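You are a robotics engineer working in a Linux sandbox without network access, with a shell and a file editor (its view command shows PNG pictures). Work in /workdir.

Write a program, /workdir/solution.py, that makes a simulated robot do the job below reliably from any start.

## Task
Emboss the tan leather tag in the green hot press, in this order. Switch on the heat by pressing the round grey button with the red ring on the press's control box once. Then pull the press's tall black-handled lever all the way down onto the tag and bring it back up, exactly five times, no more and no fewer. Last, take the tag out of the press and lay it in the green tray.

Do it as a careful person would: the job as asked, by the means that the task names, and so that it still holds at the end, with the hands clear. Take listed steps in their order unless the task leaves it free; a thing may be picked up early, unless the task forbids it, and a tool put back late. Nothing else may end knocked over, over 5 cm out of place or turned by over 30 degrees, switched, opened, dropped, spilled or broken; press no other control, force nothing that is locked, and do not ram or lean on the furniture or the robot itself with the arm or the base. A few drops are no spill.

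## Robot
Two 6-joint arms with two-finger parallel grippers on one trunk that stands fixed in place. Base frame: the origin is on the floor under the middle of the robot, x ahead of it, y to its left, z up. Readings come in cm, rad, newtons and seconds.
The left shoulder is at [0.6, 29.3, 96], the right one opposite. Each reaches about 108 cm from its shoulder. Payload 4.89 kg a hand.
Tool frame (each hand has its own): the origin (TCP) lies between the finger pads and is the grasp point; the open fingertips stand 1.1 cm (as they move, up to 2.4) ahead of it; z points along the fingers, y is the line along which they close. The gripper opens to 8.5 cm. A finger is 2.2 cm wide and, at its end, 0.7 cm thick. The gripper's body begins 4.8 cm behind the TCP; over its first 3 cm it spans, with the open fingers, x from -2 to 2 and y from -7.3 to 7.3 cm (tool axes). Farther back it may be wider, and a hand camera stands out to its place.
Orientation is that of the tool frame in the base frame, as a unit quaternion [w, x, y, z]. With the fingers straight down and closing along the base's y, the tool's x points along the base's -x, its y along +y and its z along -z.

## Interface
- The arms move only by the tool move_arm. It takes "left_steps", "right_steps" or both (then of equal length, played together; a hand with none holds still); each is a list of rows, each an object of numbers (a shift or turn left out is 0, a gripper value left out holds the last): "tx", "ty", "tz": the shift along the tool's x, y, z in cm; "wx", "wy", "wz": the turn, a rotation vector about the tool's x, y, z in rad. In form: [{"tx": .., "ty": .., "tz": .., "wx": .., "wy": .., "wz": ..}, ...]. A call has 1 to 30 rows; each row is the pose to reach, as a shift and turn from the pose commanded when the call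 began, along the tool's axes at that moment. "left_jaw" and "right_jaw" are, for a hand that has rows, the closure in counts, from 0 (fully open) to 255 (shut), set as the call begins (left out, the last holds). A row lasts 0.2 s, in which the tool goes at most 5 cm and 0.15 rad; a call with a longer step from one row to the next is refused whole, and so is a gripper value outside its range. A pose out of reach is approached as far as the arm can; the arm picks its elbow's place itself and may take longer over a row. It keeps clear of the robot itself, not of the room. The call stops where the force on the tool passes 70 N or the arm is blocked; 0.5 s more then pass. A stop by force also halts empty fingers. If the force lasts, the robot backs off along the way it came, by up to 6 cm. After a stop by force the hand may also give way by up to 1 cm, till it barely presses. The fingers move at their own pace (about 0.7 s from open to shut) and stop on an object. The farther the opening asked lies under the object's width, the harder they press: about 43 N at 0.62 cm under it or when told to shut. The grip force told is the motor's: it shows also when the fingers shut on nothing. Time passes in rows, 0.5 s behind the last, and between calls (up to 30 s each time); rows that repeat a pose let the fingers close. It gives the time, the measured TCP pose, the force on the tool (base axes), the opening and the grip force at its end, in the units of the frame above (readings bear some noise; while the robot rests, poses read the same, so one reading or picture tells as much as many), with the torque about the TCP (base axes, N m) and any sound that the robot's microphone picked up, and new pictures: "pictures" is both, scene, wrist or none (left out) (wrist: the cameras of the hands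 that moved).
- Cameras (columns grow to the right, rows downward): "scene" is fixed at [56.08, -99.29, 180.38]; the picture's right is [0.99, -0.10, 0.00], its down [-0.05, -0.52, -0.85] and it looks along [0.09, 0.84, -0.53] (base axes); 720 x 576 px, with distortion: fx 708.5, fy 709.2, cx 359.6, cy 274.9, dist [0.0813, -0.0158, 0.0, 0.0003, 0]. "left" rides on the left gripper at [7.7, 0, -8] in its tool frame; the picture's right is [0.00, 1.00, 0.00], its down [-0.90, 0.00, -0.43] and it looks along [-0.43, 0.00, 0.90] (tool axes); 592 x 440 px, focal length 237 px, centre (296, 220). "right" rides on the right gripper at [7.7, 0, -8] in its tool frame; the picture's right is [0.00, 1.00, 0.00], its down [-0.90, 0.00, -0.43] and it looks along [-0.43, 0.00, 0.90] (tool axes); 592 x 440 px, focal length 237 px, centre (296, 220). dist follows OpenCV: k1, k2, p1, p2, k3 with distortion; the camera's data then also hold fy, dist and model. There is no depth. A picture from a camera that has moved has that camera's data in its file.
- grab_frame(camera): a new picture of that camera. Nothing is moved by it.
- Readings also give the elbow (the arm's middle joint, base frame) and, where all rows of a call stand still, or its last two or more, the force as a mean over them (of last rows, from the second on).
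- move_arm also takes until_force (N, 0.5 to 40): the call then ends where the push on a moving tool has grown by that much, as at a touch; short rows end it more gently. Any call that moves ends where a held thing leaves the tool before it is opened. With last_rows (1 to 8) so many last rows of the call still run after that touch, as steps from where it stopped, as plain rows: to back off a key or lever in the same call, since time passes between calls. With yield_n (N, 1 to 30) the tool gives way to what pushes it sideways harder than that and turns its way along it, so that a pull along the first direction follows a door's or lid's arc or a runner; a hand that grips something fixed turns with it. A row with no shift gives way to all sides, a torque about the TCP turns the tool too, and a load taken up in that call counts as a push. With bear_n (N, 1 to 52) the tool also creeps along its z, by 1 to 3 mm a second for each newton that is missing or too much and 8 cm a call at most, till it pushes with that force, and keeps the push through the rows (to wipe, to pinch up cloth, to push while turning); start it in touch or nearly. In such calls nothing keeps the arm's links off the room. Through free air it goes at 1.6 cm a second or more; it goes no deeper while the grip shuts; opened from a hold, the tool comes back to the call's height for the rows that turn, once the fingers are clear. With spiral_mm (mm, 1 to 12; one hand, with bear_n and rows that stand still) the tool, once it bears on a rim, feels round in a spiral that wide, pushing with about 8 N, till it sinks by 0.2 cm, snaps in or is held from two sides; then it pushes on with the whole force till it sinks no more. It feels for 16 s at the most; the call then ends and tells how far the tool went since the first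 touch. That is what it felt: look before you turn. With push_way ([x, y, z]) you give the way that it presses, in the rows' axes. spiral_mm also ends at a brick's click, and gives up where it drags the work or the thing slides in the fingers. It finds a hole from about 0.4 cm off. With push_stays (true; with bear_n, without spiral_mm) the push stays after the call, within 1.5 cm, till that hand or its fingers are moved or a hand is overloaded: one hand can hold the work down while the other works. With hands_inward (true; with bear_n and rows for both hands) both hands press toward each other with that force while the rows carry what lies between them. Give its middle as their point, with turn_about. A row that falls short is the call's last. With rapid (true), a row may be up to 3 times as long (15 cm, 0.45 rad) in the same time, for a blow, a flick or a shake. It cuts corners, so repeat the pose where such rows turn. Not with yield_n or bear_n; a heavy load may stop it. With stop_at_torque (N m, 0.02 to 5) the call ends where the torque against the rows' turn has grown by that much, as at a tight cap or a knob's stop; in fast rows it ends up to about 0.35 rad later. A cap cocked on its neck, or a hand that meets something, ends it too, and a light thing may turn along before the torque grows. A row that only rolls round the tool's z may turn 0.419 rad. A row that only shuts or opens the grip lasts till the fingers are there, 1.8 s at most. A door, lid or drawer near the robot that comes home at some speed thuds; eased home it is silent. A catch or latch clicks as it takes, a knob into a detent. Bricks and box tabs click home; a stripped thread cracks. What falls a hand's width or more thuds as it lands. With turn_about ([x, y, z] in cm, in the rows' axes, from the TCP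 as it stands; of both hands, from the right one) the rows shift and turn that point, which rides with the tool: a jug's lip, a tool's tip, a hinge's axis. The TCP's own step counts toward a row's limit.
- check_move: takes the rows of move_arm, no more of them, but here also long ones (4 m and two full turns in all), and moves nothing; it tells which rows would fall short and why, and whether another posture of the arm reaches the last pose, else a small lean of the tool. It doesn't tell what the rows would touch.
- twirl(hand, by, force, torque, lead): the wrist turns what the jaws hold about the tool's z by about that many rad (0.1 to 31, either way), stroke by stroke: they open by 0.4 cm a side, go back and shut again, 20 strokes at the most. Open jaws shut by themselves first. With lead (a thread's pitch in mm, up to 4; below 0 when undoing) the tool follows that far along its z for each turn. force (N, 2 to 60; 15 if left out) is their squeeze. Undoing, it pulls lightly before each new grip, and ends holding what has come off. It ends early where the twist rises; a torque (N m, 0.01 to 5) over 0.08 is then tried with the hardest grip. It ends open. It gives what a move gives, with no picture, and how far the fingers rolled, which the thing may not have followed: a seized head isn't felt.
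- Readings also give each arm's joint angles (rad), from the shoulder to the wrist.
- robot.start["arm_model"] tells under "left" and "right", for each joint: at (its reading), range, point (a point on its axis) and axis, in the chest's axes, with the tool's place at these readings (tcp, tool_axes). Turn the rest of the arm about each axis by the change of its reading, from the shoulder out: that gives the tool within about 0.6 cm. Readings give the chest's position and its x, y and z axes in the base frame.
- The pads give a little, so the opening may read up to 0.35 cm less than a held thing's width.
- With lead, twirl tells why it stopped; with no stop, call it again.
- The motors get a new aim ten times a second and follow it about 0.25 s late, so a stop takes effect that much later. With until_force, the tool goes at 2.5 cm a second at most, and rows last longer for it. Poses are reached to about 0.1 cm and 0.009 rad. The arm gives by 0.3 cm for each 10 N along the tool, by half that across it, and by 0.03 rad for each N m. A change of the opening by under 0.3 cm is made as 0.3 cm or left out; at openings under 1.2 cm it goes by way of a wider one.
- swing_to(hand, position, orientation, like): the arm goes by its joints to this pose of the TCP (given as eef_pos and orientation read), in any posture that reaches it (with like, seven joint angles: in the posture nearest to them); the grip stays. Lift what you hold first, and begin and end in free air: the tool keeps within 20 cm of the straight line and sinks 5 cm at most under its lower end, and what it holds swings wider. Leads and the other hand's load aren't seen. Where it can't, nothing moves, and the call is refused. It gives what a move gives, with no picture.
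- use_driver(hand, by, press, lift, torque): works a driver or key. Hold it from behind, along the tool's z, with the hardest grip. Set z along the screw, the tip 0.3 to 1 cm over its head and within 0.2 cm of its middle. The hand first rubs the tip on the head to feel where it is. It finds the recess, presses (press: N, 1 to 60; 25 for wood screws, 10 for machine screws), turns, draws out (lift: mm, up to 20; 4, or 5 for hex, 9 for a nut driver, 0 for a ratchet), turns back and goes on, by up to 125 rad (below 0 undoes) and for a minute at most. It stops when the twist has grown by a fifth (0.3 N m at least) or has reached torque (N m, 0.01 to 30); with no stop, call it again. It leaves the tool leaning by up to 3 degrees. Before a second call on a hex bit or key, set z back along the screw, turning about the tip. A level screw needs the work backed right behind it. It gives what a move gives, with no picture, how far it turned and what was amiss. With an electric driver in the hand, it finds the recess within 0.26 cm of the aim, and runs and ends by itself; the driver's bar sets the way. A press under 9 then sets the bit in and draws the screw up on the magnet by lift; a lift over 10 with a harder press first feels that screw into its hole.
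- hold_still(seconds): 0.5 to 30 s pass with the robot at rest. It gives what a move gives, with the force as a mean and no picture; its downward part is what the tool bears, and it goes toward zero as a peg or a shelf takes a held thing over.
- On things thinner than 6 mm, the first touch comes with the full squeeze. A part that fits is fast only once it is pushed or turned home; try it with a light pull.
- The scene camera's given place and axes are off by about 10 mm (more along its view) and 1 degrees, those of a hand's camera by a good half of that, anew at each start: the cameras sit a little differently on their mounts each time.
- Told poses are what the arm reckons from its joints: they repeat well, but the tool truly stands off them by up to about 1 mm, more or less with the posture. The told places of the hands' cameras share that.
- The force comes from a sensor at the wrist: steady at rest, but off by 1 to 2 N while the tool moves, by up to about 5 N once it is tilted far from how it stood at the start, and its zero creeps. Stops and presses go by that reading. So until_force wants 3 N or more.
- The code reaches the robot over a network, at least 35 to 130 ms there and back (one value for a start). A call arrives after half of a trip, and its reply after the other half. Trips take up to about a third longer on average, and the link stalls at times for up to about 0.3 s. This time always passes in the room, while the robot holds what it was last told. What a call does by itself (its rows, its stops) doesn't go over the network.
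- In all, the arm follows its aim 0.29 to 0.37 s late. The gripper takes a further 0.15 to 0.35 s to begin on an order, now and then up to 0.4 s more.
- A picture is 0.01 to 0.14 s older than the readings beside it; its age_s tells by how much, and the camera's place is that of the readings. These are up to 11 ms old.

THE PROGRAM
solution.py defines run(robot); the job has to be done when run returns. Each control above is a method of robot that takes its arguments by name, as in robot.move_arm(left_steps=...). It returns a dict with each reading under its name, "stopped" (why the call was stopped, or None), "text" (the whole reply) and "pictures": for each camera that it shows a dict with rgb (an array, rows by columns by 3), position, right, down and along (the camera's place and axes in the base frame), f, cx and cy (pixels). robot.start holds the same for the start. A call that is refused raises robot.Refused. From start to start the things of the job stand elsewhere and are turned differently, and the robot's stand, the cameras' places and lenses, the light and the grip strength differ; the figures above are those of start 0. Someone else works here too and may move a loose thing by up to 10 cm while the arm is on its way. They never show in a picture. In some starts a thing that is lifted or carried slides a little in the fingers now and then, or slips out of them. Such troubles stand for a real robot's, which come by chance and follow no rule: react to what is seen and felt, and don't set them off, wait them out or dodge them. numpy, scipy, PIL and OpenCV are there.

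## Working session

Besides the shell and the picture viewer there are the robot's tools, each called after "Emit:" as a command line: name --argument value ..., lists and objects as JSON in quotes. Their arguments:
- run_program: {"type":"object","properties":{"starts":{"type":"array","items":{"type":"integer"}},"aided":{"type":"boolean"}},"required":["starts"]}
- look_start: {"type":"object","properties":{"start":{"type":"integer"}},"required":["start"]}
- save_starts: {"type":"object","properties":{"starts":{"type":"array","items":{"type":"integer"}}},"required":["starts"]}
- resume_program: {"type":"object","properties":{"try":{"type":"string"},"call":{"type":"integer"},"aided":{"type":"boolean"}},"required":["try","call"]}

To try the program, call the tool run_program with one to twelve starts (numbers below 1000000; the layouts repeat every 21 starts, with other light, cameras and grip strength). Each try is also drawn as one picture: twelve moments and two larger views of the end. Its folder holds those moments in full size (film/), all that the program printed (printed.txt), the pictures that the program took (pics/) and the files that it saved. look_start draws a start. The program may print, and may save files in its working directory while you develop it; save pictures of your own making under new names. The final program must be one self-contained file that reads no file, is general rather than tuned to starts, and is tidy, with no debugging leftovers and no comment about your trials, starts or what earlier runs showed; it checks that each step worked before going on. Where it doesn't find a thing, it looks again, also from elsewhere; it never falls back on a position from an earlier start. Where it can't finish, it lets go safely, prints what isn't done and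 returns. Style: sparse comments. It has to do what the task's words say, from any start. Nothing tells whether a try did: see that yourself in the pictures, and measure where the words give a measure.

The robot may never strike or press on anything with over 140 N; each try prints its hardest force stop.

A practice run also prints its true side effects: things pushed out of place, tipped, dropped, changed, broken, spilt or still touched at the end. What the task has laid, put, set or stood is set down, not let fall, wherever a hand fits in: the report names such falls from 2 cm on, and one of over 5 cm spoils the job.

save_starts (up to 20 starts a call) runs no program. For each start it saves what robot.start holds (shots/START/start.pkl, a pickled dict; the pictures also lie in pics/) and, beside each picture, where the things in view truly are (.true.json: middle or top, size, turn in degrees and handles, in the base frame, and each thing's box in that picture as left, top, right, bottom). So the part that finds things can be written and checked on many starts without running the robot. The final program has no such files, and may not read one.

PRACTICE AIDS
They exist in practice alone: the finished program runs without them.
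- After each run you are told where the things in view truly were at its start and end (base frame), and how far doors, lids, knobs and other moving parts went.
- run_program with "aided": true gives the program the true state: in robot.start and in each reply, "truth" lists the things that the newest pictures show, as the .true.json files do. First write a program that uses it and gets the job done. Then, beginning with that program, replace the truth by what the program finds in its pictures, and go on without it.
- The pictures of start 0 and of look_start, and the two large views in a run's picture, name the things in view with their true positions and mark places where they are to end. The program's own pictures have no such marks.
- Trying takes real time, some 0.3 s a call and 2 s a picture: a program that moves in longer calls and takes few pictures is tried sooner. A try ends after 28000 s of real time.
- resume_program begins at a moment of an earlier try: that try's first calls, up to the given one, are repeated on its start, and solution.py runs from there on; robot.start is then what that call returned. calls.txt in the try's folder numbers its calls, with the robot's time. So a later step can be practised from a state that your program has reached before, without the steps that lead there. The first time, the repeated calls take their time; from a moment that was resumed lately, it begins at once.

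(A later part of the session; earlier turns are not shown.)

Emit:
run_program --starts '[0,3,4,7,8,9,11,12,13,18,20,38]' --aided true

```text
start 0: the program ran to its end; ended at 41 s after 19 calls; force stops 0; side effects: none; picture: runs/006_start0/film.png
truly, at the start (base frame, cm): heat switch of the press middle [83.0, -16.5, 79.0], slid to -0.0 (shut 0.0, open 0.2); press lever middle [88.8, 3.0, 116.6], turned to -0.0 degrees (shut 0.0, open 90.0); tan leather tag middle [82.5, -4.4, 78.3], turned -138.0 degrees; tray for finished tags top [65.9, 35.7, 74.8], turned -10.0 degrees
truly, at the end (base frame, cm): heat switch of the press middle [83.0, -16.5, 79.0], slid to -0.0 (shut 0.0, open 0.2); press lever middle [88.8, 3.0, 116.6], turned to -0.0 degrees (shut 0.0, open 90.0); tan leather tag middle [82.5, -4.4, 78.3], turned -138.0 degrees; tray for finished tags top [65.9, 35.7, 74.8], turned -10.0 degrees; tray for finished tags middle [65.9, 35.7, 75.7], turned -10.0 degrees; tray of blank tags middle [67.5, -47.0, 75.7], turned 0.0 degrees; temperature dial of the press middle [81.9, -26.5, 79.3], turned to 0.0 degrees (shut 0.0, open 270.0); heated die middle [82.0, -2.0, 91.3], slid to -0.0 (shut 0.0, open 6.9)
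truly, parts that move: heat switch of the press slides from 0 (shut) to 2 (open) mm: -0 at the start, -0 to -0 on the way, -0 at the end; press lever turns from 0 (shut) to 90 (open) degrees: -0 at the start, -0 to -0 on the way, -0 at the end; heated die slides from 0 (shut) to 69 (open) mm: -0 at the start, -0 to -0 on the way, -0 at the end; temperature dial of the press turns from 0 (shut) to 270 (open) degrees: 0 at the start, 0 to 0 on the way, 0 at the end
.6 -1.7] w 8.51 t 7.3
 right p [59.94 -8.03 92.06] z [ 0.999 -0.    -0.054] x [0.054 0.003 0.999] q [ 0.55  0.47  2.    0.83 -2.12  0.03] F [-0.5  1.3 -1.5] w 8.51 t 9.4
 right p [ 67.05 -17.02  91.13] z [ 0.726  0.505 -0.467] x [ 0.642 -0.254  0.724] q [-0.01  0.43  1.8   0.08 -1.03  0.29] F [ 1.2  0.6 -1.2] w 8.51 t 11.7
 right p [ 67.97 -15.97  89.13] z [ 0.838  0.008 -0.546] x [0.442 0.577 0.687] q [ 0.28  0.51  1.67  0.02 -1.8  -0.46] F [-0.8  1.2 -1.1] w 8.51 t 14.2
 right p [ 71.01 -16.48  83.02] z [ 0.865 -0.005 -0.502] x [ 0.502 -0.004  0.865] q [ 0.26  0.64  1.67  0.2  -1.8   0.14] F [-0.4  0.6 -1.4] w 8.51 t 16.0
 left p [60.01 10.04 93.09] z [ 0.903 -0.42  -0.087] x [ 0.079 -0.036  0.996] q [ 0.24  0.32  2.16  0.83 -1.38 -0.02] F [-0.7  0.5 -1.8] w 8.51 t 20.3
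 left p [69.03 10.97 89.16] z [ 0.608 -0.67  -0.425] x [0.66  0.129 0.74 ] q [ 0.03  0.58  1.65  0.06 -0.86  0.19] F [-1.1  0.4 -1.7] w 8.51 t 22.4
 left p [65.97 -0.02 87.01] z [ 0.874 -0.127 -0.469] x [ 0.297 -0.625  0.722] q [ 0.54  0.66  1.52  0.09 -1.92 -0.42] F [-0.8  0.7 -2.2] w 8.51 t 25.0
 left p [71.94  1.02 82.1 ] z [ 0.848 -0.275 -0.453] x [ 0.433 -0.135  0.891] q [ 0.41  0.76  1.49  0.21 -1.66  0.05] F [-1.5  0.4 -1.9] w 8.51 t 26.8
[{'name': 'heat switch of the press', 'centre': [83.0, -16.5, 79.0], 'handles': [[82.9, -16.5, 79.0]], 'moves': 'slides', 'axis': [1.0, 0.0, 0.0], 'now': -0.0, 'shut_open': [0.0, 0.2]}, {'name': 'press lever', 'centre': [88.8, 3.0, 116.6], 'handles': [[91.3, 3.0, 127.4]], 'moves': 'turns', 'axis': [0.0, -1.0, 0.0], 'pivot': [86.0, 3.0, 104.5], 'now': -0.0, 'shut_open': [0.0, 90.0]}, {'name': 'tan leather tag', 'centre': [82.5, -4.4, 78.3], 'size': [7.6, 4.4, 0.3], 'yaw': -138.0, 'tilt': 0, 'foot_top_z': [78.1, 78.4]}, {'name': 'tray for finished tags', 'top': [65.9, 35.7, 74.8], 'size': [16.4, 16.4], 'yaw': -10.0}, {'name': 'tray for finished tags', 'centre': [65.9, 35.7, 75.7], 'size': [18.0, 18.0, 2.5], 'yaw': -10.0, 'tilt': 0, 'foot_top_z': [74.5, 77.0]}, {'name': 'tray of blank tags', 'centre': [67.5, -47.0, 75.7], 'size': [20.0, 20.0, 2.5], 'yaw': 0.0, 'tilt': 0, 'foot_top_z': [74.5, 77.0]}, {'name': 'temperature dial of the press', 'centre': [81.9, -26.5, 79.3], 'handles': [[81.6, -26.5, 79.3]], 'moves': 'turns', 'axis': [1.0, 0.0, 0.0], 'pivot': [83.0, -26.5, 79.3], 'now': 0.0, 'shut_open': [0.0, 270.0]}, {'name': 'heated die', 'centre': [82.0, -2.0, 91.3], 'moves': 'slides', 'axis': [0.0, 0.0, -1.0], 'now': -0.0, 'shut_open': [0.0, 6.9]}]

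start 3: the program ran to its end; ended at 32 s after 16 calls; force stops 0; side effects: none; picture: runs/006_start3/film.png
truly, at the start (base frame, cm): heat switch of the press middle [83.0, -26.5, 79.0], slid to -0.0 (shut 0.0, open 0.2); press lever middle [88.8, -7.0, 116.6], turned to -0.0 degrees (shut 0.0, open 90.0); tan leather tag middle [82.4, -14.4, 78.3], turned 91.0 degrees; tray for finished tags top [90.8, 19.7, 74.8], turned 108.0 degrees
truly, at the end (base frame, cm): heat switch of the press middle [83.0, -26.5, 79.0], slid to -0.0 (shut 0.0, open 0.2); press lever middle [88.8, -7.0, 116.6], turned to -0.0 degrees (shut 0.0, open 90.0); tan leather tag middle [82.4, -14.4, 78.3], turned 91.0 degrees; tray for finished tags top [90.8, 19.7, 74.8], turned 108.0 degrees; tray for finished tags middle [90.8, 19.7, 75.7], turned 108.0 degrees; heated die middle [82.0, -12.0, 91.3], slid to -0.0 (shut 0.0, open 6.9); temperature dial of the press middle [81.9, -36.5, 79.3], turned to 0.0 degrees (shut 0.0, open 270.0); tray of blank tags middle [83.4, -57.0, 75.7], turned 0.0 degrees
truly, parts that move: heat switch of the press slides from 0 (shut) to 2 (open) mm: -0 at the start, -0 to -0 on the way, -0 at the end; press lever turns from 0 (shut) to 90 (open) degrees: -0 at the start, -0 to -0 on the way, -0 at the end; heated die slides from 0 (shut) to 69 (open) mm: -0 at the start, -0 to -0 on the way, -0 at the end; temperature dial of the press turns from 0 (shut) to 270 (open) degrees: 0 at the start, 0 to 0 on the way, 0 at the end
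] F [0.7 1.1 2.4] w 8.51 t 7.2
 right p [ 60.01 -18.01  92.1 ] z [ 0.999 -0.001 -0.051] x [0.051 0.001 0.999] q [ 0.32  0.35  2.2   0.93 -1.89  0.02] F [-0.1 -5.7  0.7] w 8.51 t 9.3
 right p [ 67.08 -27.05  91.05] z [ 0.721  0.505 -0.475] x [ 0.649 -0.251  0.718] q [-0.25  0.42  1.83 -0.01 -0.84  0.11] F [ 0.3 -3.2  1.5] w 8.51 t 11.7
 right p [ 67.91 -26.02  89.14] z [ 0.838  0.001 -0.545] x [0.445 0.574 0.687] q [ 0.06  0.42  1.82  0.09 -1.62 -0.58] F [ 0.1 -3.4  1.3] w 8.51 t 14.2
 right p [ 71.05 -26.48  83.04] z [ 0.868  0.    -0.496] x [0.496 0.    0.868] q [ 0.05  0.56  1.82  0.29 -1.61  0.02] F [-0.4 -4.1  1.4] w 8.51 t 16.0
 left p [59.97  0.05 93.05] z [ 0.904 -0.416 -0.095] x [ 0.087 -0.039  0.995] q [ 0.48  0.44  1.97  0.74 -1.62  0.01] F [1.  1.6 2.5] w 8.51 t 20.3
 left p [68.94  0.95 89.09] z [ 0.606 -0.677 -0.417] x [0.655 0.127 0.745] q [ 0.22  0.64  1.54  0.09 -1.02  0.32] F [0.  0.  1.6] w 8.51 t 22.1
 left p [66.09 -9.96 87.13] z [ 0.874 -0.118 -0.472] x [ 0.304 -0.625  0.719] q [ 0.68  0.83  1.2  -0.09 -2.05 -0.34] F [1.1 2.5 2.5] w 8.51 t 24.7
 left p [71.98 -9.01 82.07] z [ 0.848 -0.279 -0.451] x [ 0.43  -0.137  0.893] q [ 0.56  0.9   1.23  0.07 -1.79  0.12] F [0.6 1.4 2.3] w 8.51 t 26.4
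[{'name': 'heat switch of the press', 'centre': [83.0, -26.5, 79.0], 'handles': [[82.9, -26.5, 79.0]], 'moves': 'slides', 'axis': [1.0, 0.0, 0.0], 'now': -0.0, 'shut_open': [0.0, 0.2]}, {'name': 'press lever', 'centre': [88.8, -7.0, 116.6], 'handles': [[91.3, -7.0, 127.4]], 'moves': 'turns', 'axis': [0.0, -1.0, 0.0], 'pivot': [86.0, -7.0, 104.5], 'now': -0.0, 'shut_open': [0.0, 90.0]}, {'name': 'tan leather tag', 'centre': [82.4, -14.4, 78.3], 'size': [7.6, 4.4, 0.3], 'yaw': 91.0, 'tilt': 0, 'foot_top_z': [78.1, 78.4]}, {'name': 'tray for finished tags', 'top': [90.8, 19.7, 74.8], 'size': [16.4, 16.4], 'yaw': 108.0}, {'name': 'tray for finished tags', 'centre': [90.8, 19.7, 75.7], 'size': [18.0, 18.0, 2.5], 'yaw': 108.0, 'tilt': 0, 'foot_top_z': [74.5, 77.0]}, {'name': 'heated die', 'centre': [82.0, -12.0, 91.3], 'moves': 'slides', 'axis': [0.0, 0.0, -1.0], 'now': -0.0, 'shut_open': [0.0, 6.9]}, {'name': 'temperature dial of the press', 'centre': [81.9, -36.5, 79.3], 'handles': [[81.6, -36.5, 79.3]], 'moves': 'turns', 'axis': [1.0, 0.0, 0.0], 'pivot': [83.0, -36.5, 79.3], 'now': 0.0, 'shut_open': [0.0, 270.0]}, {'name': 'tray of blank tags', 'centre': [83.4, -57.0, 75.7], 'size': [20.0, 20.0, 2.5], 'yaw': 0.0, 'tilt': 0, 'foot_top_z': [74.5, 77.0]}]

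start 4: the program ran to its end; ended at 31 s after 16 calls; force stops 0; side effects: none; picture: runs/006_start4/film.png
truly, at the start (base frame, cm): press lever middle [88.8, -2.0, 116.6], turned to -0.0 degrees (shut 0.0, open 90.0); tan leather tag middle [84.5, -6.2, 78.3], turned -140.0 degrees; tray for finished tags top [68.7, 22.4, 74.8], turned 79.0 degrees
truly, at the end (base frame, cm): heat switch of the press middle [83.0, -21.5, 79.0], slid to -0.0 (shut 0.0, open 0.2); press lever middle [88.8, -2.0, 116.6], turned to -0.0 degrees (shut 0.0, open 90.0); tan leather tag middle [84.5, -6.2, 78.3], turned -140.0 degrees; tray for finished tags top [68.7, 22.4, 74.8], turned 79.0 degrees; tray for finished tags middle [68.7, 22.4, 75.7], turned 79.0 degrees; heated die middle [82.0, -7.0, 91.3], slid to -0.0 (shut 0.0, open 6.9); temperature dial of the press middle [81.9, -31.5, 79.3], turned to 0.0 degrees (shut 0.0, open 270.0); tray of blank tags middle [79.1, -52.0, 75.7], turned 0.0 degrees
truly, parts that move: press lever turns from 0 (shut) to 90 (open) degrees: -0 at the start, -0 to -0 on the way, -0 at the end; heated die slides from 0 (shut) to 69 (open) mm: -0 at the start, -0 to -0 on the way, -0 at the end; temperature dial of the press turns from 0 (shut) to 270 (open) degrees: 0 at the start, 0 to 0 on the way, 0 at the end; heat switch of the press slides from 0 (shut) to 2 (open) mm: -0 at the start, -0 to -0 on the way, -0 at the end
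1.9] w 8.52 t 7.3
 right p [ 59.95 -13.05  92.  ] z [ 0.998 -0.003 -0.058] x [0.058 0.003 0.998] q [ 0.44  0.41  2.1   0.88 -2.02  0.02] F [ 0.5  0.  -0.3] w 8.52 t 9.4
 right p [ 67.01 -22.04  91.12] z [ 0.725  0.507 -0.467] x [ 0.642 -0.251  0.725] q [-0.13  0.42  1.82  0.05 -0.93  0.21] F [ 0.2  0.4 -0.7] w 8.52 t 11.8
 right p [ 67.97 -20.95  89.09] z [ 0.838  0.    -0.546] x [0.446 0.577 0.684] q [ 0.18  0.46  1.75  0.06 -1.72 -0.52] F [ 0.3  0.3 -1. ] w 8.52 t 14.4
 right p [ 71.05 -21.48  83.06] z [ 0.867  0.004 -0.498] x [ 0.498 -0.005  0.867] q [ 0.16  0.59  1.75  0.25 -1.7   0.08] F [ 0.   0.8 -0.7] w 8.52 t 16.2
 left p [59.83  5.04 93.05] z [ 0.901 -0.424 -0.088] x [ 0.08  -0.038  0.996] q [ 0.37  0.38  2.08  0.8  -1.5  -0.01] F [-2.   1.3  1.6] w 8.52 t 20.6
 left p [69.02  5.98 89.13] z [ 0.606 -0.67  -0.429] x [0.662 0.125 0.739] q [ 0.13  0.6   1.6   0.07 -0.94  0.26] F [-1.7  1.1  1.6] w 8.52 t 22.4
 left p [66.03 -4.94 87.11] z [ 0.875 -0.125 -0.468] x [ 0.298 -0.622  0.724] q [ 0.62  0.74  1.38  0.01 -1.99 -0.38] F [-1.1  0.8  1.4] w 8.52 t 25.1
 left p [72.02 -4.07 82.13] z [ 0.849 -0.277 -0.449] x [ 0.429 -0.133  0.893] q [ 0.49  0.83  1.36  0.15 -1.73  0.09] F [-1.2  1.3  2. ] w 8.52 t 26.8
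[{'name': 'heat switch of the press', 'centre': [83.0, -21.5, 79.0], 'handles': [[82.9, -21.5, 79.0]], 'moves': 'slides', 'axis': [1.0, 0.0, 0.0], 'now': -0.0, 'shut_open': [0.0, 0.2]}, {'name': 'press lever', 'centre': [88.8, -2.0, 116.6], 'handles': [[91.3, -2.0, 127.4]], 'moves': 'turns', 'axis': [0.0, -1.0, 0.0], 'pivot': [86.0, -2.0, 104.5], 'now': -0.0, 'shut_open': [0.0, 90.0]}, {'name': 'tan leather tag', 'centre': [84.5, -6.2, 78.3], 'size': [7.6, 4.4, 0.3], 'yaw': -140.0, 'tilt': 0, 'foot_top_z': [78.1, 78.4]}, {'name': 'tray for finished tags', 'top': [68.7, 22.4, 74.8], 'size': [16.4, 16.4], 'yaw': 79.0}, {'name': 'tray for finished tags', 'centre': [68.7, 22.4, 75.7], 'size': [18.0, 18.0, 2.5], 'yaw': 79.0, 'tilt': 0, 'foot_top_z': [74.5, 77.0]}, {'name': 'heated die', 'centre': [82.0, -7.0, 91.3], 'moves': 'slides', 'axis': [0.0, 0.0, -1.0], 'now': -0.0, 'shut_open': [0.0, 6.9]}, {'name': 'temperature dial of the press', 'centre': [81.9, -31.5, 79.3], 'handles': [[81.6, -31.5, 79.3]], 'moves': 'turns', 'axis': [1.0, 0.0, 0.0], 'pivot': [83.0, -31.5, 79.3], 'now': 0.0, 'shut_open': [0.0, 270.0]}, {'name': 'tray of blank tags', 'centre': [79.1, -52.0, 75.7], 'size': [20.0, 20.0, 2.5], 'yaw': 0.0, 'tilt': 0, 'foot_top_z': [74.5, 77.0]}]

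start 7: the program ran to its end; ended at 33 s after 16 calls; force stops 0; side effects: none; picture: runs/006_start7/film.png
truly, at the start (base frame, cm): press lever middle [88.8, -2.0, 116.6], turned to -0.0 degrees (shut 0.0, open 90.0); tan leather tag middle [82.9, -3.5, 78.3], turned 103.0 degrees; tray for finished tags top [94.3, 34.3, 74.8], turned 99.0 degrees
truly, at the end (base frame, cm): heat switch of the press middle [83.0, -21.5, 79.0], slid to -0.0 (shut 0.0, open 0.2); press lever middle [88.8, -2.0, 116.6], turned to -0.0 degrees (shut 0.0, open 90.0); tan leather tag middle [82.9, -3.5, 78.3], turned 103.0 degrees; tray for finished tags top [94.3, 34.3, 74.8], turned 99.0 degrees; tray for finished tags middle [94.3, 34.3, 75.7], turned 99.0 degrees; temperature dial of the press middle [81.9, -31.5, 79.3], turned to 0.0 degrees (shut 0.0, open 270.0); tray of blank tags middle [76.5, -52.0, 75.7], turned 0.0 degrees; heated die middle [82.0, -7.0, 91.3], slid to -0.0 (shut 0.0, open 6.9)
truly, parts that move: press lever turns from 0 (shut) to 90 (open) degrees: -0 at the start, -0 to -0 on the way, -0 at the end; heated die slides from 0 (shut) to 69 (open) mm: -0 at the start, -0 to -0 on the way, -0 at the end; temperature dial of the press turns from 0 (shut) to 270 (open) degrees: 0 at the start, 0 to 0 on the way, 0 at the end; heat switch of the press slides from 0 (shut) to 2 (open) mm: -0 at the start, -0 to -0 on the way, -0 at the end
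] F [ 1.1 -0.1  0.7] w 8.53 t 7.3
 right p [ 59.97 -13.02  92.02] z [ 0.998 -0.001 -0.059] x [0.059 0.001 0.998] q [ 0.44  0.41  2.1   0.87 -2.02  0.03] F [ 1.2 -2.7 -2.4] w 8.53 t 9.4
 right p [ 67.02 -22.03  91.22] z [ 0.725  0.506 -0.467] x [ 0.642 -0.252  0.724] q [-0.13  0.41  1.82  0.05 -0.93  0.21] F [ 3.2 -1.5 -3.6] w 8.53 t 11.7
 right p [ 67.99 -21.01  89.02] z [ 0.84  -0.002 -0.542] x [0.445 0.574 0.687] q [ 0.18  0.46  1.76  0.06 -1.72 -0.52] F [ 2.  -1.1 -2.6] w 8.53 t 14.2
 right p [ 71.03 -21.51  83.15] z [ 0.864  0.    -0.504] x [0.504 0.    0.864] q [ 0.16  0.59  1.75  0.24 -1.7   0.08] F [ 2.4 -1.  -2.6] w 8.53 t 16.0
 left p [59.95  5.19 93.  ] z [ 0.903 -0.418 -0.098] x [ 0.087 -0.045  0.995] q [ 0.37  0.38  2.08  0.78 -1.5  -0.01] F [1.2 0.3 0.5] w 8.53 t 20.3
 left p [69.    5.93 89.11] z [ 0.613 -0.671 -0.418] x [0.655 0.134 0.744] q [ 0.13  0.6   1.61  0.09 -0.95  0.27] F [1.7 0.1 0. ] w 8.53 t 22.2
 left p [65.99 -4.95 87.1 ] z [ 0.875 -0.124 -0.468] x [ 0.301 -0.618  0.726] q [ 0.62  0.74  1.38  0.01 -1.99 -0.37] F [0.2 0.1 0.8] w 8.53 t 24.9
 left p [72.04 -4.03 82.1 ] z [ 0.845 -0.282 -0.455] x [ 0.432 -0.143  0.89 ] q [ 0.48  0.83  1.36  0.14 -1.72  0.08] F [0.6 0.1 1.1] w 8.53 t 26.5
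[{'name': 'heat switch of the press', 'centre': [83.0, -21.5, 79.0], 'handles': [[82.9, -21.5, 79.0]], 'moves': 'slides', 'axis': [1.0, 0.0, 0.0], 'now': -0.0, 'shut_open': [0.0, 0.2]}, {'name': 'press lever', 'centre': [88.8, -2.0, 116.6], 'handles': [[91.3, -2.0, 127.4]], 'moves': 'turns', 'axis': [0.0, -1.0, 0.0], 'pivot': [86.0, -2.0, 104.5], 'now': -0.0, 'shut_open': [0.0, 90.0]}, {'name': 'tan leather tag', 'centre': [82.9, -3.5, 78.3], 'size': [7.6, 4.4, 0.3], 'yaw': 103.0, 'tilt': 0, 'foot_top_z': [78.1, 78.4]}, {'name': 'tray for finished tags', 'top': [94.3, 34.3, 74.8], 'size': [16.4, 16.4], 'yaw': 99.0}, {'name': 'tray for finished tags', 'centre': [94.3, 34.3, 75.7], 'size': [18.0, 18.0, 2.5], 'yaw': 99.0, 'tilt': 0, 'foot_top_z': [74.5, 77.0]}, {'name': 'temperature dial of the press', 'centre': [81.9, -31.5, 79.3], 'handles': [[81.6, -31.5, 79.3]], 'moves': 'turns', 'axis': [1.0, 0.0, 0.0], 'pivot': [83.0, -31.5, 79.3], 'now': 0.0, 'shut_open': [0.0, 270.0]}, {'name': 'tray of blank tags', 'centre': [76.5, -52.0, 75.7], 'size': [20.0, 20.0, 2.5], 'yaw': 0.0, 'tilt': 0, 'foot_top_z': [74.5, 77.0]}, {'name': 'heated die', 'centre': [82.0, -7.0, 91.3], 'moves': 'slides', 'axis': [0.0, 0.0, -1.0], 'now': -0.0, 'shut_open': [0.0, 6.9]}]

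start 8: the program ran to its end; ended at 32 s after 16 calls; force stops 0; side effects: none; picture: runs/006_start8/film.png
truly, at the start (base frame, cm): heat switch of the press middle [83.0, -26.5, 79.0], slid to -0.0 (shut 0.0, open 0.2); press lever middle [88.8, -7.0, 116.6], turned to -0.0 degrees (shut 0.0, open 90.0); tan leather tag middle [83.2, -15.1, 78.3], turned 130.0 degrees; tray for finished tags top [77.5, 18.5, 74.8], turned -41.0 degrees
truly, at the end (base frame, cm): heat switch of the press middle [83.0, -26.5, 79.0], slid to -0.0 (shut 0.0, open 0.2); press lever middle [88.8, -7.0, 116.6], turned to -0.0 degrees (shut 0.0, open 90.0); tan leather tag middle [83.2, -15.1, 78.3], turned 130.0 degrees; tray for finished tags top [77.5, 18.5, 74.8], turned -41.0 degrees; tray for finished tags middle [77.5, 18.5, 75.7], turned -41.0 degrees; heated die middle [82.0, -12.0, 91.3], slid to -0.0 (shut 0.0, open 6.9); tray of blank tags middle [73.0, -49.6, 75.7], turned 0.0 degrees; temperature dial of the press middle [81.9, -36.5, 79.3], turned to 0.0 degrees (shut 0.0, open 270.0)
truly, parts that move: heat switch of the press slides from 0 (shut) to 2 (open) mm: -0 at the start, -0 to -0 on the way, -0 at the end; press lever turns from 0 (shut) to 90 (open) degrees: -0 at the start, -0 to -0 on the way, -0 at the end; heated die slides from 0 (shut) to 69 (open) mm: -0 at the start, -0 to -0 on the way, -0 at the end; temperature dial of the press turns from 0 (shut) to 270 (open) degrees: 0 at the start, 0 to 0 on the way, 0 at the end
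1.2] w 8.52 t 7.5
 right p [ 59.97 -18.05  92.03] z [ 0.999 -0.004 -0.048] x [0.048 0.004 0.999] q [ 0.32  0.35  2.2   0.93 -1.89  0.01] F [-1.1 -4.8 -2.8] w 8.52 t 9.7
 right p [ 67.   -26.97  91.11] z [ 0.719  0.508 -0.475] x [ 0.651 -0.252  0.716] q [-0.25  0.42  1.82 -0.02 -0.84  0.11] F [-0.4 -4.9  0.8] w 8.52 t 12.0
 right p [ 68.04 -26.    89.09] z [ 0.84   0.005 -0.542] x [0.442 0.574 0.69 ] q [ 0.06  0.42  1.82  0.09 -1.62 -0.58] F [-1.2 -4.  -1.1] w 8.52 t 14.5
 right p [ 71.05 -26.54  83.05] z [ 0.866 -0.002 -0.5  ] x [0.5   0.004 0.866] q [ 0.05  0.56  1.82  0.28 -1.61  0.02] F [-0.8 -4.2 -0.9] w 8.52 t 16.4
 left p [59.89 -0.07 93.04] z [ 0.904 -0.419 -0.089] x [ 0.082 -0.033  0.996] q [ 0.48  0.44  1.98  0.75 -1.62  0.01] F [-1.6 -0.1  1.7] w 8.52 t 20.8
 left p [69.03  0.97 89.09] z [ 0.602 -0.675 -0.427] x [0.661 0.122 0.74 ] q [ 0.22  0.64  1.53  0.08 -1.02  0.32] F [-1.6 -0.4  0.3] w 8.52 t 22.7
 left p [65.95 -9.95 87.13] z [ 0.875 -0.122 -0.469] x [ 0.302 -0.62   0.724] q [ 0.69  0.83  1.21 -0.09 -2.05 -0.33] F [-1.9  0.1  1.8] w 8.52 t 25.4
 left p [72.12 -8.99 82.07] z [ 0.849 -0.277 -0.45 ] x [ 0.428 -0.14   0.893] q [ 0.56  0.9   1.22  0.07 -1.79  0.11] F [-2.2 -0.6  1.6] w 8.52 t 27.1
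[{'name': 'heat switch of the press', 'centre': [83.0, -26.5, 79.0], 'handles': [[82.9, -26.5, 79.0]], 'moves': 'slides', 'axis': [1.0, 0.0, 0.0], 'now': -0.0, 'shut_open': [0.0, 0.2]}, {'name': 'press lever', 'centre': [88.8, -7.0, 116.6], 'handles': [[91.3, -7.0, 127.4]], 'moves': 'turns', 'axis': [0.0, -1.0, 0.0], 'pivot': [86.0, -7.0, 104.5], 'now': -0.0, 'shut_open': [0.0, 90.0]}, {'name': 'tan leather tag', 'centre': [83.2, -15.1, 78.3], 'size': [7.6, 4.4, 0.3], 'yaw': 130.0, 'tilt': 0, 'foot_top_z': [78.1, 78.4]}, {'name': 'tray for finished tags', 'top': [77.5, 18.5, 74.8], 'size': [16.4, 16.4], 'yaw': -41.0}, {'name': 'tray for finished tags', 'centre': [77.5, 18.5, 75.7], 'size': [18.0, 18.0, 2.5], 'yaw': -41.0, 'tilt': 0, 'foot_top_z': [74.5, 77.0]}, {'name': 'heated die', 'centre': [82.0, -12.0, 91.3], 'moves': 'slides', 'axis': [0.0, 0.0, -1.0], 'now': -0.0, 'shut_open': [0.0, 6.9]}, {'name': 'tray of blank tags', 'centre': [73.0, -49.6, 75.7], 'size': [20.0, 20.0, 2.5], 'yaw': 0.0, 'tilt': 0, 'foot_top_z': [74.5, 77.0]}, {'name': 'temperature dial of the press', 'centre': [81.9, -36.5, 79.3], 'handles': [[81.6, -36.5, 79.3]], 'moves': 'turns', 'axis': [1.0, 0.0, 0.0], 'pivot': [83.0, -36.5, 79.3], 'now': 0.0, 'shut_open': [0.0, 270.0]}]

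start 9: the program ran to its end; ended at 34 s after 16 calls; force stops 0; side effects: none; picture: runs/006_start9/film.png
truly, at the start (base frame, cm): heat switch of the press middle [83.0, -21.5, 79.0], slid to -0.0 (shut 0.0, open 0.2); press lever middle [88.8, -2.0, 116.6], turned to -0.0 degrees (shut 0.0, open 90.0); tan leather tag middle [79.5, -9.8, 78.3], turned 178.0 degrees; tray for finished tags top [75.5, 26.6, 74.8], turned 96.0 degrees
truly, at the end (base frame, cm): heat switch of the press middle [83.0, -21.5, 79.0], slid to -0.0 (shut 0.0, open 0.2); press lever middle [88.8, -2.0, 116.6], turned to -0.0 degrees (shut 0.0, open 90.0); tan leather tag middle [79.5, -9.8, 78.3], turned 178.0 degrees; tray for finished tags top [75.5, 26.6, 74.8], turned 96.0 degrees; tray for finished tags middle [75.5, 26.6, 75.7], turned 96.0 degrees; tray of blank tags middle [65.8, -52.0, 75.7], turned 0.0 degrees; heated die middle [82.0, -7.0, 91.3], slid to -0.0 (shut 0.0, open 6.9); temperature dial of the press middle [81.9, -31.5, 79.3], turned to 0.0 degrees (shut 0.0, open 270.0)
truly, parts that move: heat switch of the press slides from 0 (shut) to 2 (open) mm: -0 at the start, -0 to -0 on the way, -0 at the end; press lever turns from 0 (shut) to 90 (open) degrees: -0 at the start, -0 to -0 on the way, -0 at the end; heated die slides from 0 (shut) to 69 (open) mm: -0 at the start, -0 to -0 on the way, -0 at the end; temperature dial of the press turns from 0 (shut) to 270 (open) degrees: 0 at the start, 0 to 0 on the way, 0 at the end
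 0. ] w 8.52 t 7.6
 right p [ 59.96 -13.08  92.01] z [ 0.998  0.003 -0.061] x [0.061 0.006 0.998] q [ 0.44  0.4   2.1   0.87 -2.    0.02] F [-0.8 -2.3 -0.6] w 8.52 t 9.9
 right p [ 66.98 -22.04  91.11] z [ 0.725  0.505 -0.468] x [ 0.642 -0.249  0.725] q [-0.13  0.42  1.82  0.04 -0.93  0.2 ] F [-1.2 -0.8 -0.6] w 8.52 t 12.4
 right p [ 68.03 -20.98  89.18] z [ 0.838  0.005 -0.546] x [0.445 0.573 0.688] q [ 0.17  0.46  1.75  0.06 -1.71 -0.52] F [-0.6 -1.8 -0.8] w 8.52 t 15.1
 right p [ 70.96 -21.48  83.01] z [ 0.867 -0.001 -0.498] x [ 0.498 -0.002  0.867] q [ 0.16  0.59  1.76  0.25 -1.71  0.08] F [-0.4 -1.8 -0.7] w 8.52 t 17.1
 left p [59.89  4.98 93.06] z [ 0.903 -0.421 -0.088] x [ 0.08  -0.038  0.996] q [ 0.37  0.38  2.08  0.8  -1.51 -0.  ] F [-1.2 -0.3 -0.4] w 8.52 t 21.7
 left p [69.05  5.96 89.06] z [ 0.604 -0.676 -0.423] x [0.66  0.125 0.741] q [ 0.13  0.6   1.6   0.08 -0.94  0.26] F [-1.   0.6  0. ] w 8.52 t 23.9
 left p [65.97 -5.02 87.17] z [ 0.874 -0.12  -0.47 ] x [ 0.304 -0.621  0.723] q [ 0.62  0.74  1.37 -0.   -1.99 -0.37] F [-1.5 -0.9 -0.4] w 8.52 t 26.8
 left p [72.03 -3.95 82.11] z [ 0.847 -0.28  -0.452] x [ 0.428 -0.143  0.892] q [ 0.48  0.83  1.37  0.15 -1.72  0.08] F [-1.4 -0.4 -0.1] w 8.52 t 28.6
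[{'name': 'heat switch of the press', 'centre': [83.0, -21.5, 79.0], 'handles': [[82.9, -21.5, 79.0]], 'moves': 'slides', 'axis': [1.0, 0.0, 0.0], 'now': -0.0, 'shut_open': [0.0, 0.2]}, {'name': 'press lever', 'centre': [88.8, -2.0, 116.6], 'handles': [[91.3, -2.0, 127.4]], 'moves': 'turns', 'axis': [0.0, -1.0, 0.0], 'pivot': [86.0, -2.0, 104.5], 'now': -0.0, 'shut_open': [0.0, 90.0]}, {'name': 'tan leather tag', 'centre': [79.5, -9.8, 78.3], 'size': [7.6, 4.4, 0.3], 'yaw': 178.0, 'tilt': 0, 'foot_top_z': [78.1, 78.4]}, {'name': 'tray for finished tags', 'top': [75.5, 26.6, 74.8], 'size': [16.4, 16.4], 'yaw': 96.0}, {'name': 'tray for finished tags', 'centre': [75.5, 26.6, 75.7], 'size': [18.0, 18.0, 2.5], 'yaw': 96.0, 'tilt': 0, 'foot_top_z': [74.5, 77.0]}, {'name': 'tray of blank tags', 'centre': [65.8, -52.0, 75.7], 'size': [20.0, 20.0, 2.5], 'yaw': 0.0, 'tilt': 0, 'foot_top_z': [74.5, 77.0]}, {'name': 'heated die', 'centre': [82.0, -7.0, 91.3], 'moves': 'slides', 'axis': [0.0, 0.0, -1.0], 'now': -0.0, 'shut_open': [0.0, 6.9]}, {'name': 'temperature dial of the press', 'centre': [81.9, -31.5, 79.3], 'handles': [[81.6, -31.5, 79.3]], 'moves': 'turns', 'axis': [1.0, 0.0, 0.0], 'pivot': [83.0, -31.5, 79.3], 'now': 0.0, 'shut_open': [0.0, 270.0]}]

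start 11: the program ran to its end; ended at 35 s after 16 calls; force stops 0; side effects: none; picture: runs/006_start11/film.png
truly, at the start (base frame, cm): heat switch of the press middle [83.0, -21.5, 79.0], slid to -0.0 (shut 0.0, open 0.2); press lever middle [88.8, -2.0, 116.6], turned to -0.0 degrees (shut 0.0, open 90.0); tan leather tag middle [79.6, -7.4, 78.3], turned 71.0 degrees; tray for finished tags top [75.4, 34.6, 74.8], turned -89.0 degrees
truly, at the end (base frame, cm): heat switch of the press middle [83.0, -21.5, 79.0], slid to -0.0 (shut 0.0, open 0.2); press lever middle [88.8, -2.0, 116.6], turned to -0.0 degrees (shut 0.0, open 90.0); tan leather tag middle [79.6, -7.4, 78.3], turned 71.0 degrees; tray for finished tags top [75.4, 34.6, 74.8], turned -89.0 degrees; tray for finished tags middle [75.4, 34.6, 75.7], turned -89.0 degrees; tray of blank tags middle [73.0, -41.7, 75.7], turned 0.0 degrees; temperature dial of the press middle [81.9, -31.5, 79.3], turned to 0.0 degrees (shut 0.0, open 270.0); granite slab middle [71.0, 79.0, 77.5], turned 0.0 degrees; heated die middle [82.0, -7.0, 91.3], slid to -0.0 (shut 0.0, open 6.9)
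truly, parts that move: heat switch of the press slides from 0 (shut) to 2 (open) mm: -0 at the start, -0 to -0 on the way, -0 at the end; press lever turns from 0 (shut) to 90 (open) degrees: -0 at the start, -0 to -0 on the way, -0 at the end; heated die slides from 0 (shut) to 69 (open) mm: -0 at the start, -0 to -0 on the way, -0 at the end; temperature dial of the press turns from 0 (shut) to 270 (open) degrees: 0 at the start, 0 to 0 on the way, 0 at the end
42  1.83  0.05 -0.93  0.21] F [-0.2  2.6  0.8] w 8.51 t 12.4
 right p [ 68.02 -21.02  89.12] z [ 0.838  0.    -0.546] x [0.447 0.572 0.687] q [ 0.18  0.46  1.75  0.06 -1.72 -0.52] F [0.5 2.3 1.5] w 8.51 t 15.1
 right p [ 70.9  -21.5   83.08] z [ 0.866 -0.001 -0.5  ] x [0.5   0.003 0.866] q [ 0.16  0.59  1.76  0.25 -1.71  0.08] F [0.1 1.7 1.3] w 8.51 t 17.0
 left p [59.97  5.04 93.09] z [ 0.905 -0.416 -0.09 ] x [ 0.081 -0.038  0.996] q [ 0.37  0.38  2.08  0.79 -1.51 -0.  ] F [-4.9  6.9  1.7] w 8.51 t 21.8
 left p [68.99  5.99 89.14] z [ 0.602 -0.677 -0.422] x [0.66  0.124 0.741] q [ 0.13  0.6   1.6   0.08 -0.93  0.26] F [-3.9  4.7  2.3] w 8.51 t 24.0
 left p [66.06 -4.99 87.17] z [ 0.873 -0.118 -0.472] x [ 0.307 -0.62   0.722] q [ 0.62  0.74  1.36 -0.   -1.99 -0.37] F [-3.2  4.6  1.6] w 8.51 t 26.8
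 left p [71.97 -4.02 82.02] z [ 0.848 -0.279 -0.45 ] x [ 0.427 -0.144  0.893] q [ 0.49  0.83  1.37  0.15 -1.72  0.08] F [-3.9  4.8  2.1] w 8.51 t 28.6
[{'name': 'heat switch of the press', 'centre': [83.0, -21.5, 79.0], 'handles': [[82.9, -21.5, 79.0]], 'moves': 'slides', 'axis': [1.0, 0.0, 0.0], 'now': -0.0, 'shut_open': [0.0, 0.2]}, {'name': 'press lever', 'centre': [88.8, -2.0, 116.6], 'handles': [[91.3, -2.0, 127.4]], 'moves': 'turns', 'axis': [0.0, -1.0, 0.0], 'pivot': [86.0, -2.0, 104.5], 'now': -0.0, 'shut_open': [0.0, 90.0]}, {'name': 'tan leather tag', 'centre': [79.6, -7.4, 78.3], 'size': [7.6, 4.4, 0.3], 'yaw': 71.0, 'tilt': 0, 'foot_top_z': [78.1, 78.4]}, {'name': 'tray for finished tags', 'top': [75.4, 34.6, 74.8], 'size': [16.4, 16.4], 'yaw': -89.0}, {'name': 'tray for finished tags', 'centre': [75.4, 34.6, 75.7], 'size': [18.0, 18.0, 2.5], 'yaw': -89.0, 'tilt': 0, 'foot_top_z': [74.5, 77.0]}, {'name': 'tray of blank tags', 'centre': [73.0, -41.7, 75.7], 'size': [20.0, 20.0, 2.5], 'yaw': 0.0, 'tilt': 0, 'foot_top_z': [74.5, 77.0]}, {'name': 'temperature dial of the press', 'centre': [81.9, -31.5, 79.3], 'handles': [[81.6, -31.5, 79.3]], 'moves': 'turns', 'axis': [1.0, 0.0, 0.0], 'pivot': [83.0, -31.5, 79.3], 'now': 0.0, 'shut_open': [0.0, 270.0]}, {'name': 'granite slab', 'centre': [71.0, 79.0, 77.5], 'size': [20.0, 20.0, 3.0], 'yaw': 0.0, 'tilt': 0, 'foot_top_z': [76.0, 79.0]}, {'name': 'heated die', 'centre': [82.0, -7.0, 91.3], 'moves': 'slides', 'axis': [0.0, 0.0, -1.0], 'now': -0.0, 'shut_open': [0.0, 6.9]}, {'name': 'steel star stamp', 'centre': [56.9, 78.0, 76.7], 'size': [1.6, 1.6, 10.0], 'yaw': 0.0, 'tilt': 91, 'foot_top_z': [75.7, 77.7]}]

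start 12: the program ran to its end; ended at 34 s after 16 calls; force stops 0; side effects: none; picture: runs/006_start12/film.png
truly, at the start (base frame, cm): press lever middle [88.8, -2.0, 116.6], turned to -0.0 degrees (shut 0.0, open 90.0); tan leather tag middle [85.1, -8.1, 78.3], turned 144.0 degrees; tray for finished tags top [87.5, 23.9, 74.8], turned -77.0 degrees
truly, at the end (base frame, cm): heat switch of the press middle [83.0, -21.5, 79.0], slid to -0.0 (shut 0.0, open 0.2); press lever middle [88.8, -2.0, 116.6], turned to -0.0 degrees (shut 0.0, open 90.0); tan leather tag middle [85.1, -8.1, 78.3], turned 144.0 degrees; tray for finished tags top [87.5, 23.9, 74.8], turned -77.0 degrees; tray for finished tags middle [87.5, 23.9, 75.7], turned -77.0 degrees; heated die middle [82.0, -7.0, 91.3], slid to -0.0 (shut 0.0, open 6.9); tray of blank tags middle [73.0, -48.9, 75.7], turned 0.0 degrees; temperature dial of the press middle [81.9, -31.5, 79.3], turned to 0.0 degrees (shut 0.0, open 270.0)
truly, parts that move: press lever turns from 0 (shut) to 90 (open) degrees: -0 at the start, -0 to -0 on the way, -0 at the end; heated die slides from 0 (shut) to 69 (open) mm: -0 at the start, -0 to -0 on the way, -0 at the end; temperature dial of the press turns from 0 (shut) to 270 (open) degrees: 0 at the start, 0 to 0 on the way, 0 at the end; heat switch of the press slides from 0 (shut) to 2 (open) mm: -0 at the start, -0 to -0 on the way, -0 at the end
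F [1.8 2.2 2.4] w 8.52 t 7.5
 right p [ 60.09 -13.05  92.07] z [ 0.999 -0.004 -0.051] x [ 0.051 -0.002  0.999] q [ 0.44  0.41  2.1   0.89 -2.02  0.03] F [-2.2 -2.  -1.5] w 8.52 t 9.8
 right p [ 66.95 -21.96  91.09] z [ 0.724  0.505 -0.47 ] x [ 0.644 -0.251  0.723] q [-0.13  0.42  1.83  0.04 -0.93  0.21] F [-1.8  0.6 -0.8] w 8.52 t 12.1
 right p [ 68.05 -21.04  89.08] z [ 0.838  0.001 -0.546] x [0.447 0.575 0.686] q [ 0.18  0.46  1.75  0.06 -1.72 -0.52] F [-2.1 -1.5  0.2] w 8.52 t 14.6
 right p [ 71.02 -21.48  83.1 ] z [ 0.867  0.004 -0.498] x [0.498 0.002 0.867] q [ 0.16  0.59  1.75  0.25 -1.7   0.08] F [-1.4 -1.3 -0.2] w 8.52 t 16.5
 left p [59.92  5.09 92.99] z [ 0.902 -0.421 -0.091] x [ 0.083 -0.039  0.996] q [ 0.37  0.38  2.08  0.8  -1.5  -0.01] F [1.4 2.7 2.2] w 8.52 t 21.0
 left p [69.    6.03 89.07] z [ 0.607 -0.672 -0.424] x [0.656 0.123 0.745] q [ 0.13  0.6   1.6   0.08 -0.94  0.26] F [0.4 2.4 2.3] w 8.52 t 22.9
 left p [66.09 -4.93 87.14] z [ 0.873 -0.122 -0.472] x [ 0.305 -0.618  0.725] q [ 0.62  0.74  1.37 -0.   -1.99 -0.37] F [1.8 1.3 1.3] w 8.52 t 26.3
 left p [71.98 -4.09 82.08] z [ 0.85  -0.273 -0.451] x [ 0.427 -0.145  0.893] q [ 0.49  0.83  1.36  0.14 -1.73  0.08] F [1.4 1.3 1.7] w 8.52 t 29.0
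[{'name': 'heat switch of the press', 'centre': [83.0, -21.5, 79.0], 'handles': [[82.9, -21.5, 79.0]], 'moves': 'slides', 'axis': [1.0, 0.0, 0.0], 'now': -0.0, 'shut_open': [0.0, 0.2]}, {'name': 'press lever', 'centre': [88.8, -2.0, 116.6], 'handles': [[91.3, -2.0, 127.4]], 'moves': 'turns', 'axis': [0.0, -1.0, 0.0], 'pivot': [86.0, -2.0, 104.5], 'now': -0.0, 'shut_open': [0.0, 90.0]}, {'name': 'tan leather tag', 'centre': [85.1, -8.1, 78.3], 'size': [7.6, 4.4, 0.3], 'yaw': 144.0, 'tilt': 0, 'foot_top_z': [78.1, 78.4]}, {'name': 'tray for finished tags', 'top': [87.5, 23.9, 74.8], 'size': [16.4, 16.4], 'yaw': -77.0}, {'name': 'tray for finished tags', 'centre': [87.5, 23.9, 75.7], 'size': [18.0, 18.0, 2.5], 'yaw': -77.0, 'tilt': 0, 'foot_top_z': [74.5, 77.0]}, {'name': 'heated die', 'centre': [82.0, -7.0, 91.3], 'moves': 'slides', 'axis': [0.0, 0.0, -1.0], 'now': -0.0, 'shut_open': [0.0, 6.9]}, {'name': 'tray of blank tags', 'centre': [73.0, -48.9, 75.7], 'size': [20.0, 20.0, 2.5], 'yaw': 0.0, 'tilt': 0, 'foot_top_z': [74.5, 77.0]}, {'name': 'temperature dial of the press', 'centre': [81.9, -31.5, 79.3], 'handles': [[81.6, -31.5, 79.3]], 'moves': 'turns', 'axis': [1.0, 0.0, 0.0], 'pivot': [83.0, -31.5, 79.3], 'now': 0.0, 'shut_open': [0.0, 270.0]}]

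start 13: the program ran to its end; ended at 32 s after 16 calls; force stops 0; side effects: none; picture: runs/006_start13/film.png
truly, at the start (base frame, cm): heat switch of the press middle [83.0, -21.5, 79.0], slid to -0.0 (shut 0.0, open 0.2); press lever middle [88.8, -2.0, 116.6], turned to -0.0 degrees (shut 0.0, open 90.0); tan leather tag middle [78.8, -3.6, 78.3], turned -102.0 degrees; tray for finished tags top [76.2, 15.8, 74.8], turned 171.0 degrees
truly, at the end (base frame, cm): heat switch of the press middle [83.0, -21.5, 79.0], slid to -0.0 (shut 0.0, open 0.2); press lever middle [88.8, -2.0, 116.6], turned to -0.0 degrees (shut 0.0, open 90.0); tan leather tag middle [78.8, -3.6, 78.3], turned -102.0 degrees; tray for finished tags top [76.2, 15.8, 74.8], turned 171.0 degrees; tray for finished tags middle [76.2, 15.8, 75.7], turned 171.0 degrees; heated die middle [82.0, -7.0, 91.3], slid to -0.0 (shut 0.0, open 6.9); temperature dial of the press middle [81.9, -31.5, 79.3], turned to 0.0 degrees (shut 0.0, open 270.0); tray of blank tags middle [82.6, -52.0, 75.7], turned 0.0 degrees
truly, parts that move: heat switch of the press slides from 0 (shut) to 2 (open) mm: -0 at the start, -0 to -0 on the way, -0 at the end; press lever turns from 0 (shut) to 90 (open) degrees: -0 at the start, -0 to -0 on the way, -0 at the end; heated die slides from 0 (shut) to 69 (open) mm: -0 at the start, -0 to -0 on the way, -0 at the end; temperature dial of the press turns from 0 (shut) to 270 (open) degrees: 0 at the start, 0 to 0 on the way, 0 at the end
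.9 -0.3] w 8.52 t 7.4
 right p [ 59.9  -13.1   92.07] z [ 0.998 -0.002 -0.057] x [0.057 0.004 0.998] q [ 0.44  0.4   2.11  0.88 -2.01  0.02] F [-0.2  0.7  1.8] w 8.52 t 9.5
 right p [ 67.03 -22.    91.09] z [ 0.722  0.509 -0.469] x [ 0.645 -0.25   0.722] q [-0.13  0.42  1.82  0.04 -0.93  0.2 ] F [0.  0.1 0.6] w 8.52 t 11.8
 right p [ 67.99 -20.92  89.08] z [ 0.837 -0.002 -0.547] x [0.449 0.573 0.685] q [ 0.18  0.46  1.75  0.06 -1.72 -0.51] F [-0.2  0.   0.7] w 8.52 t 14.2
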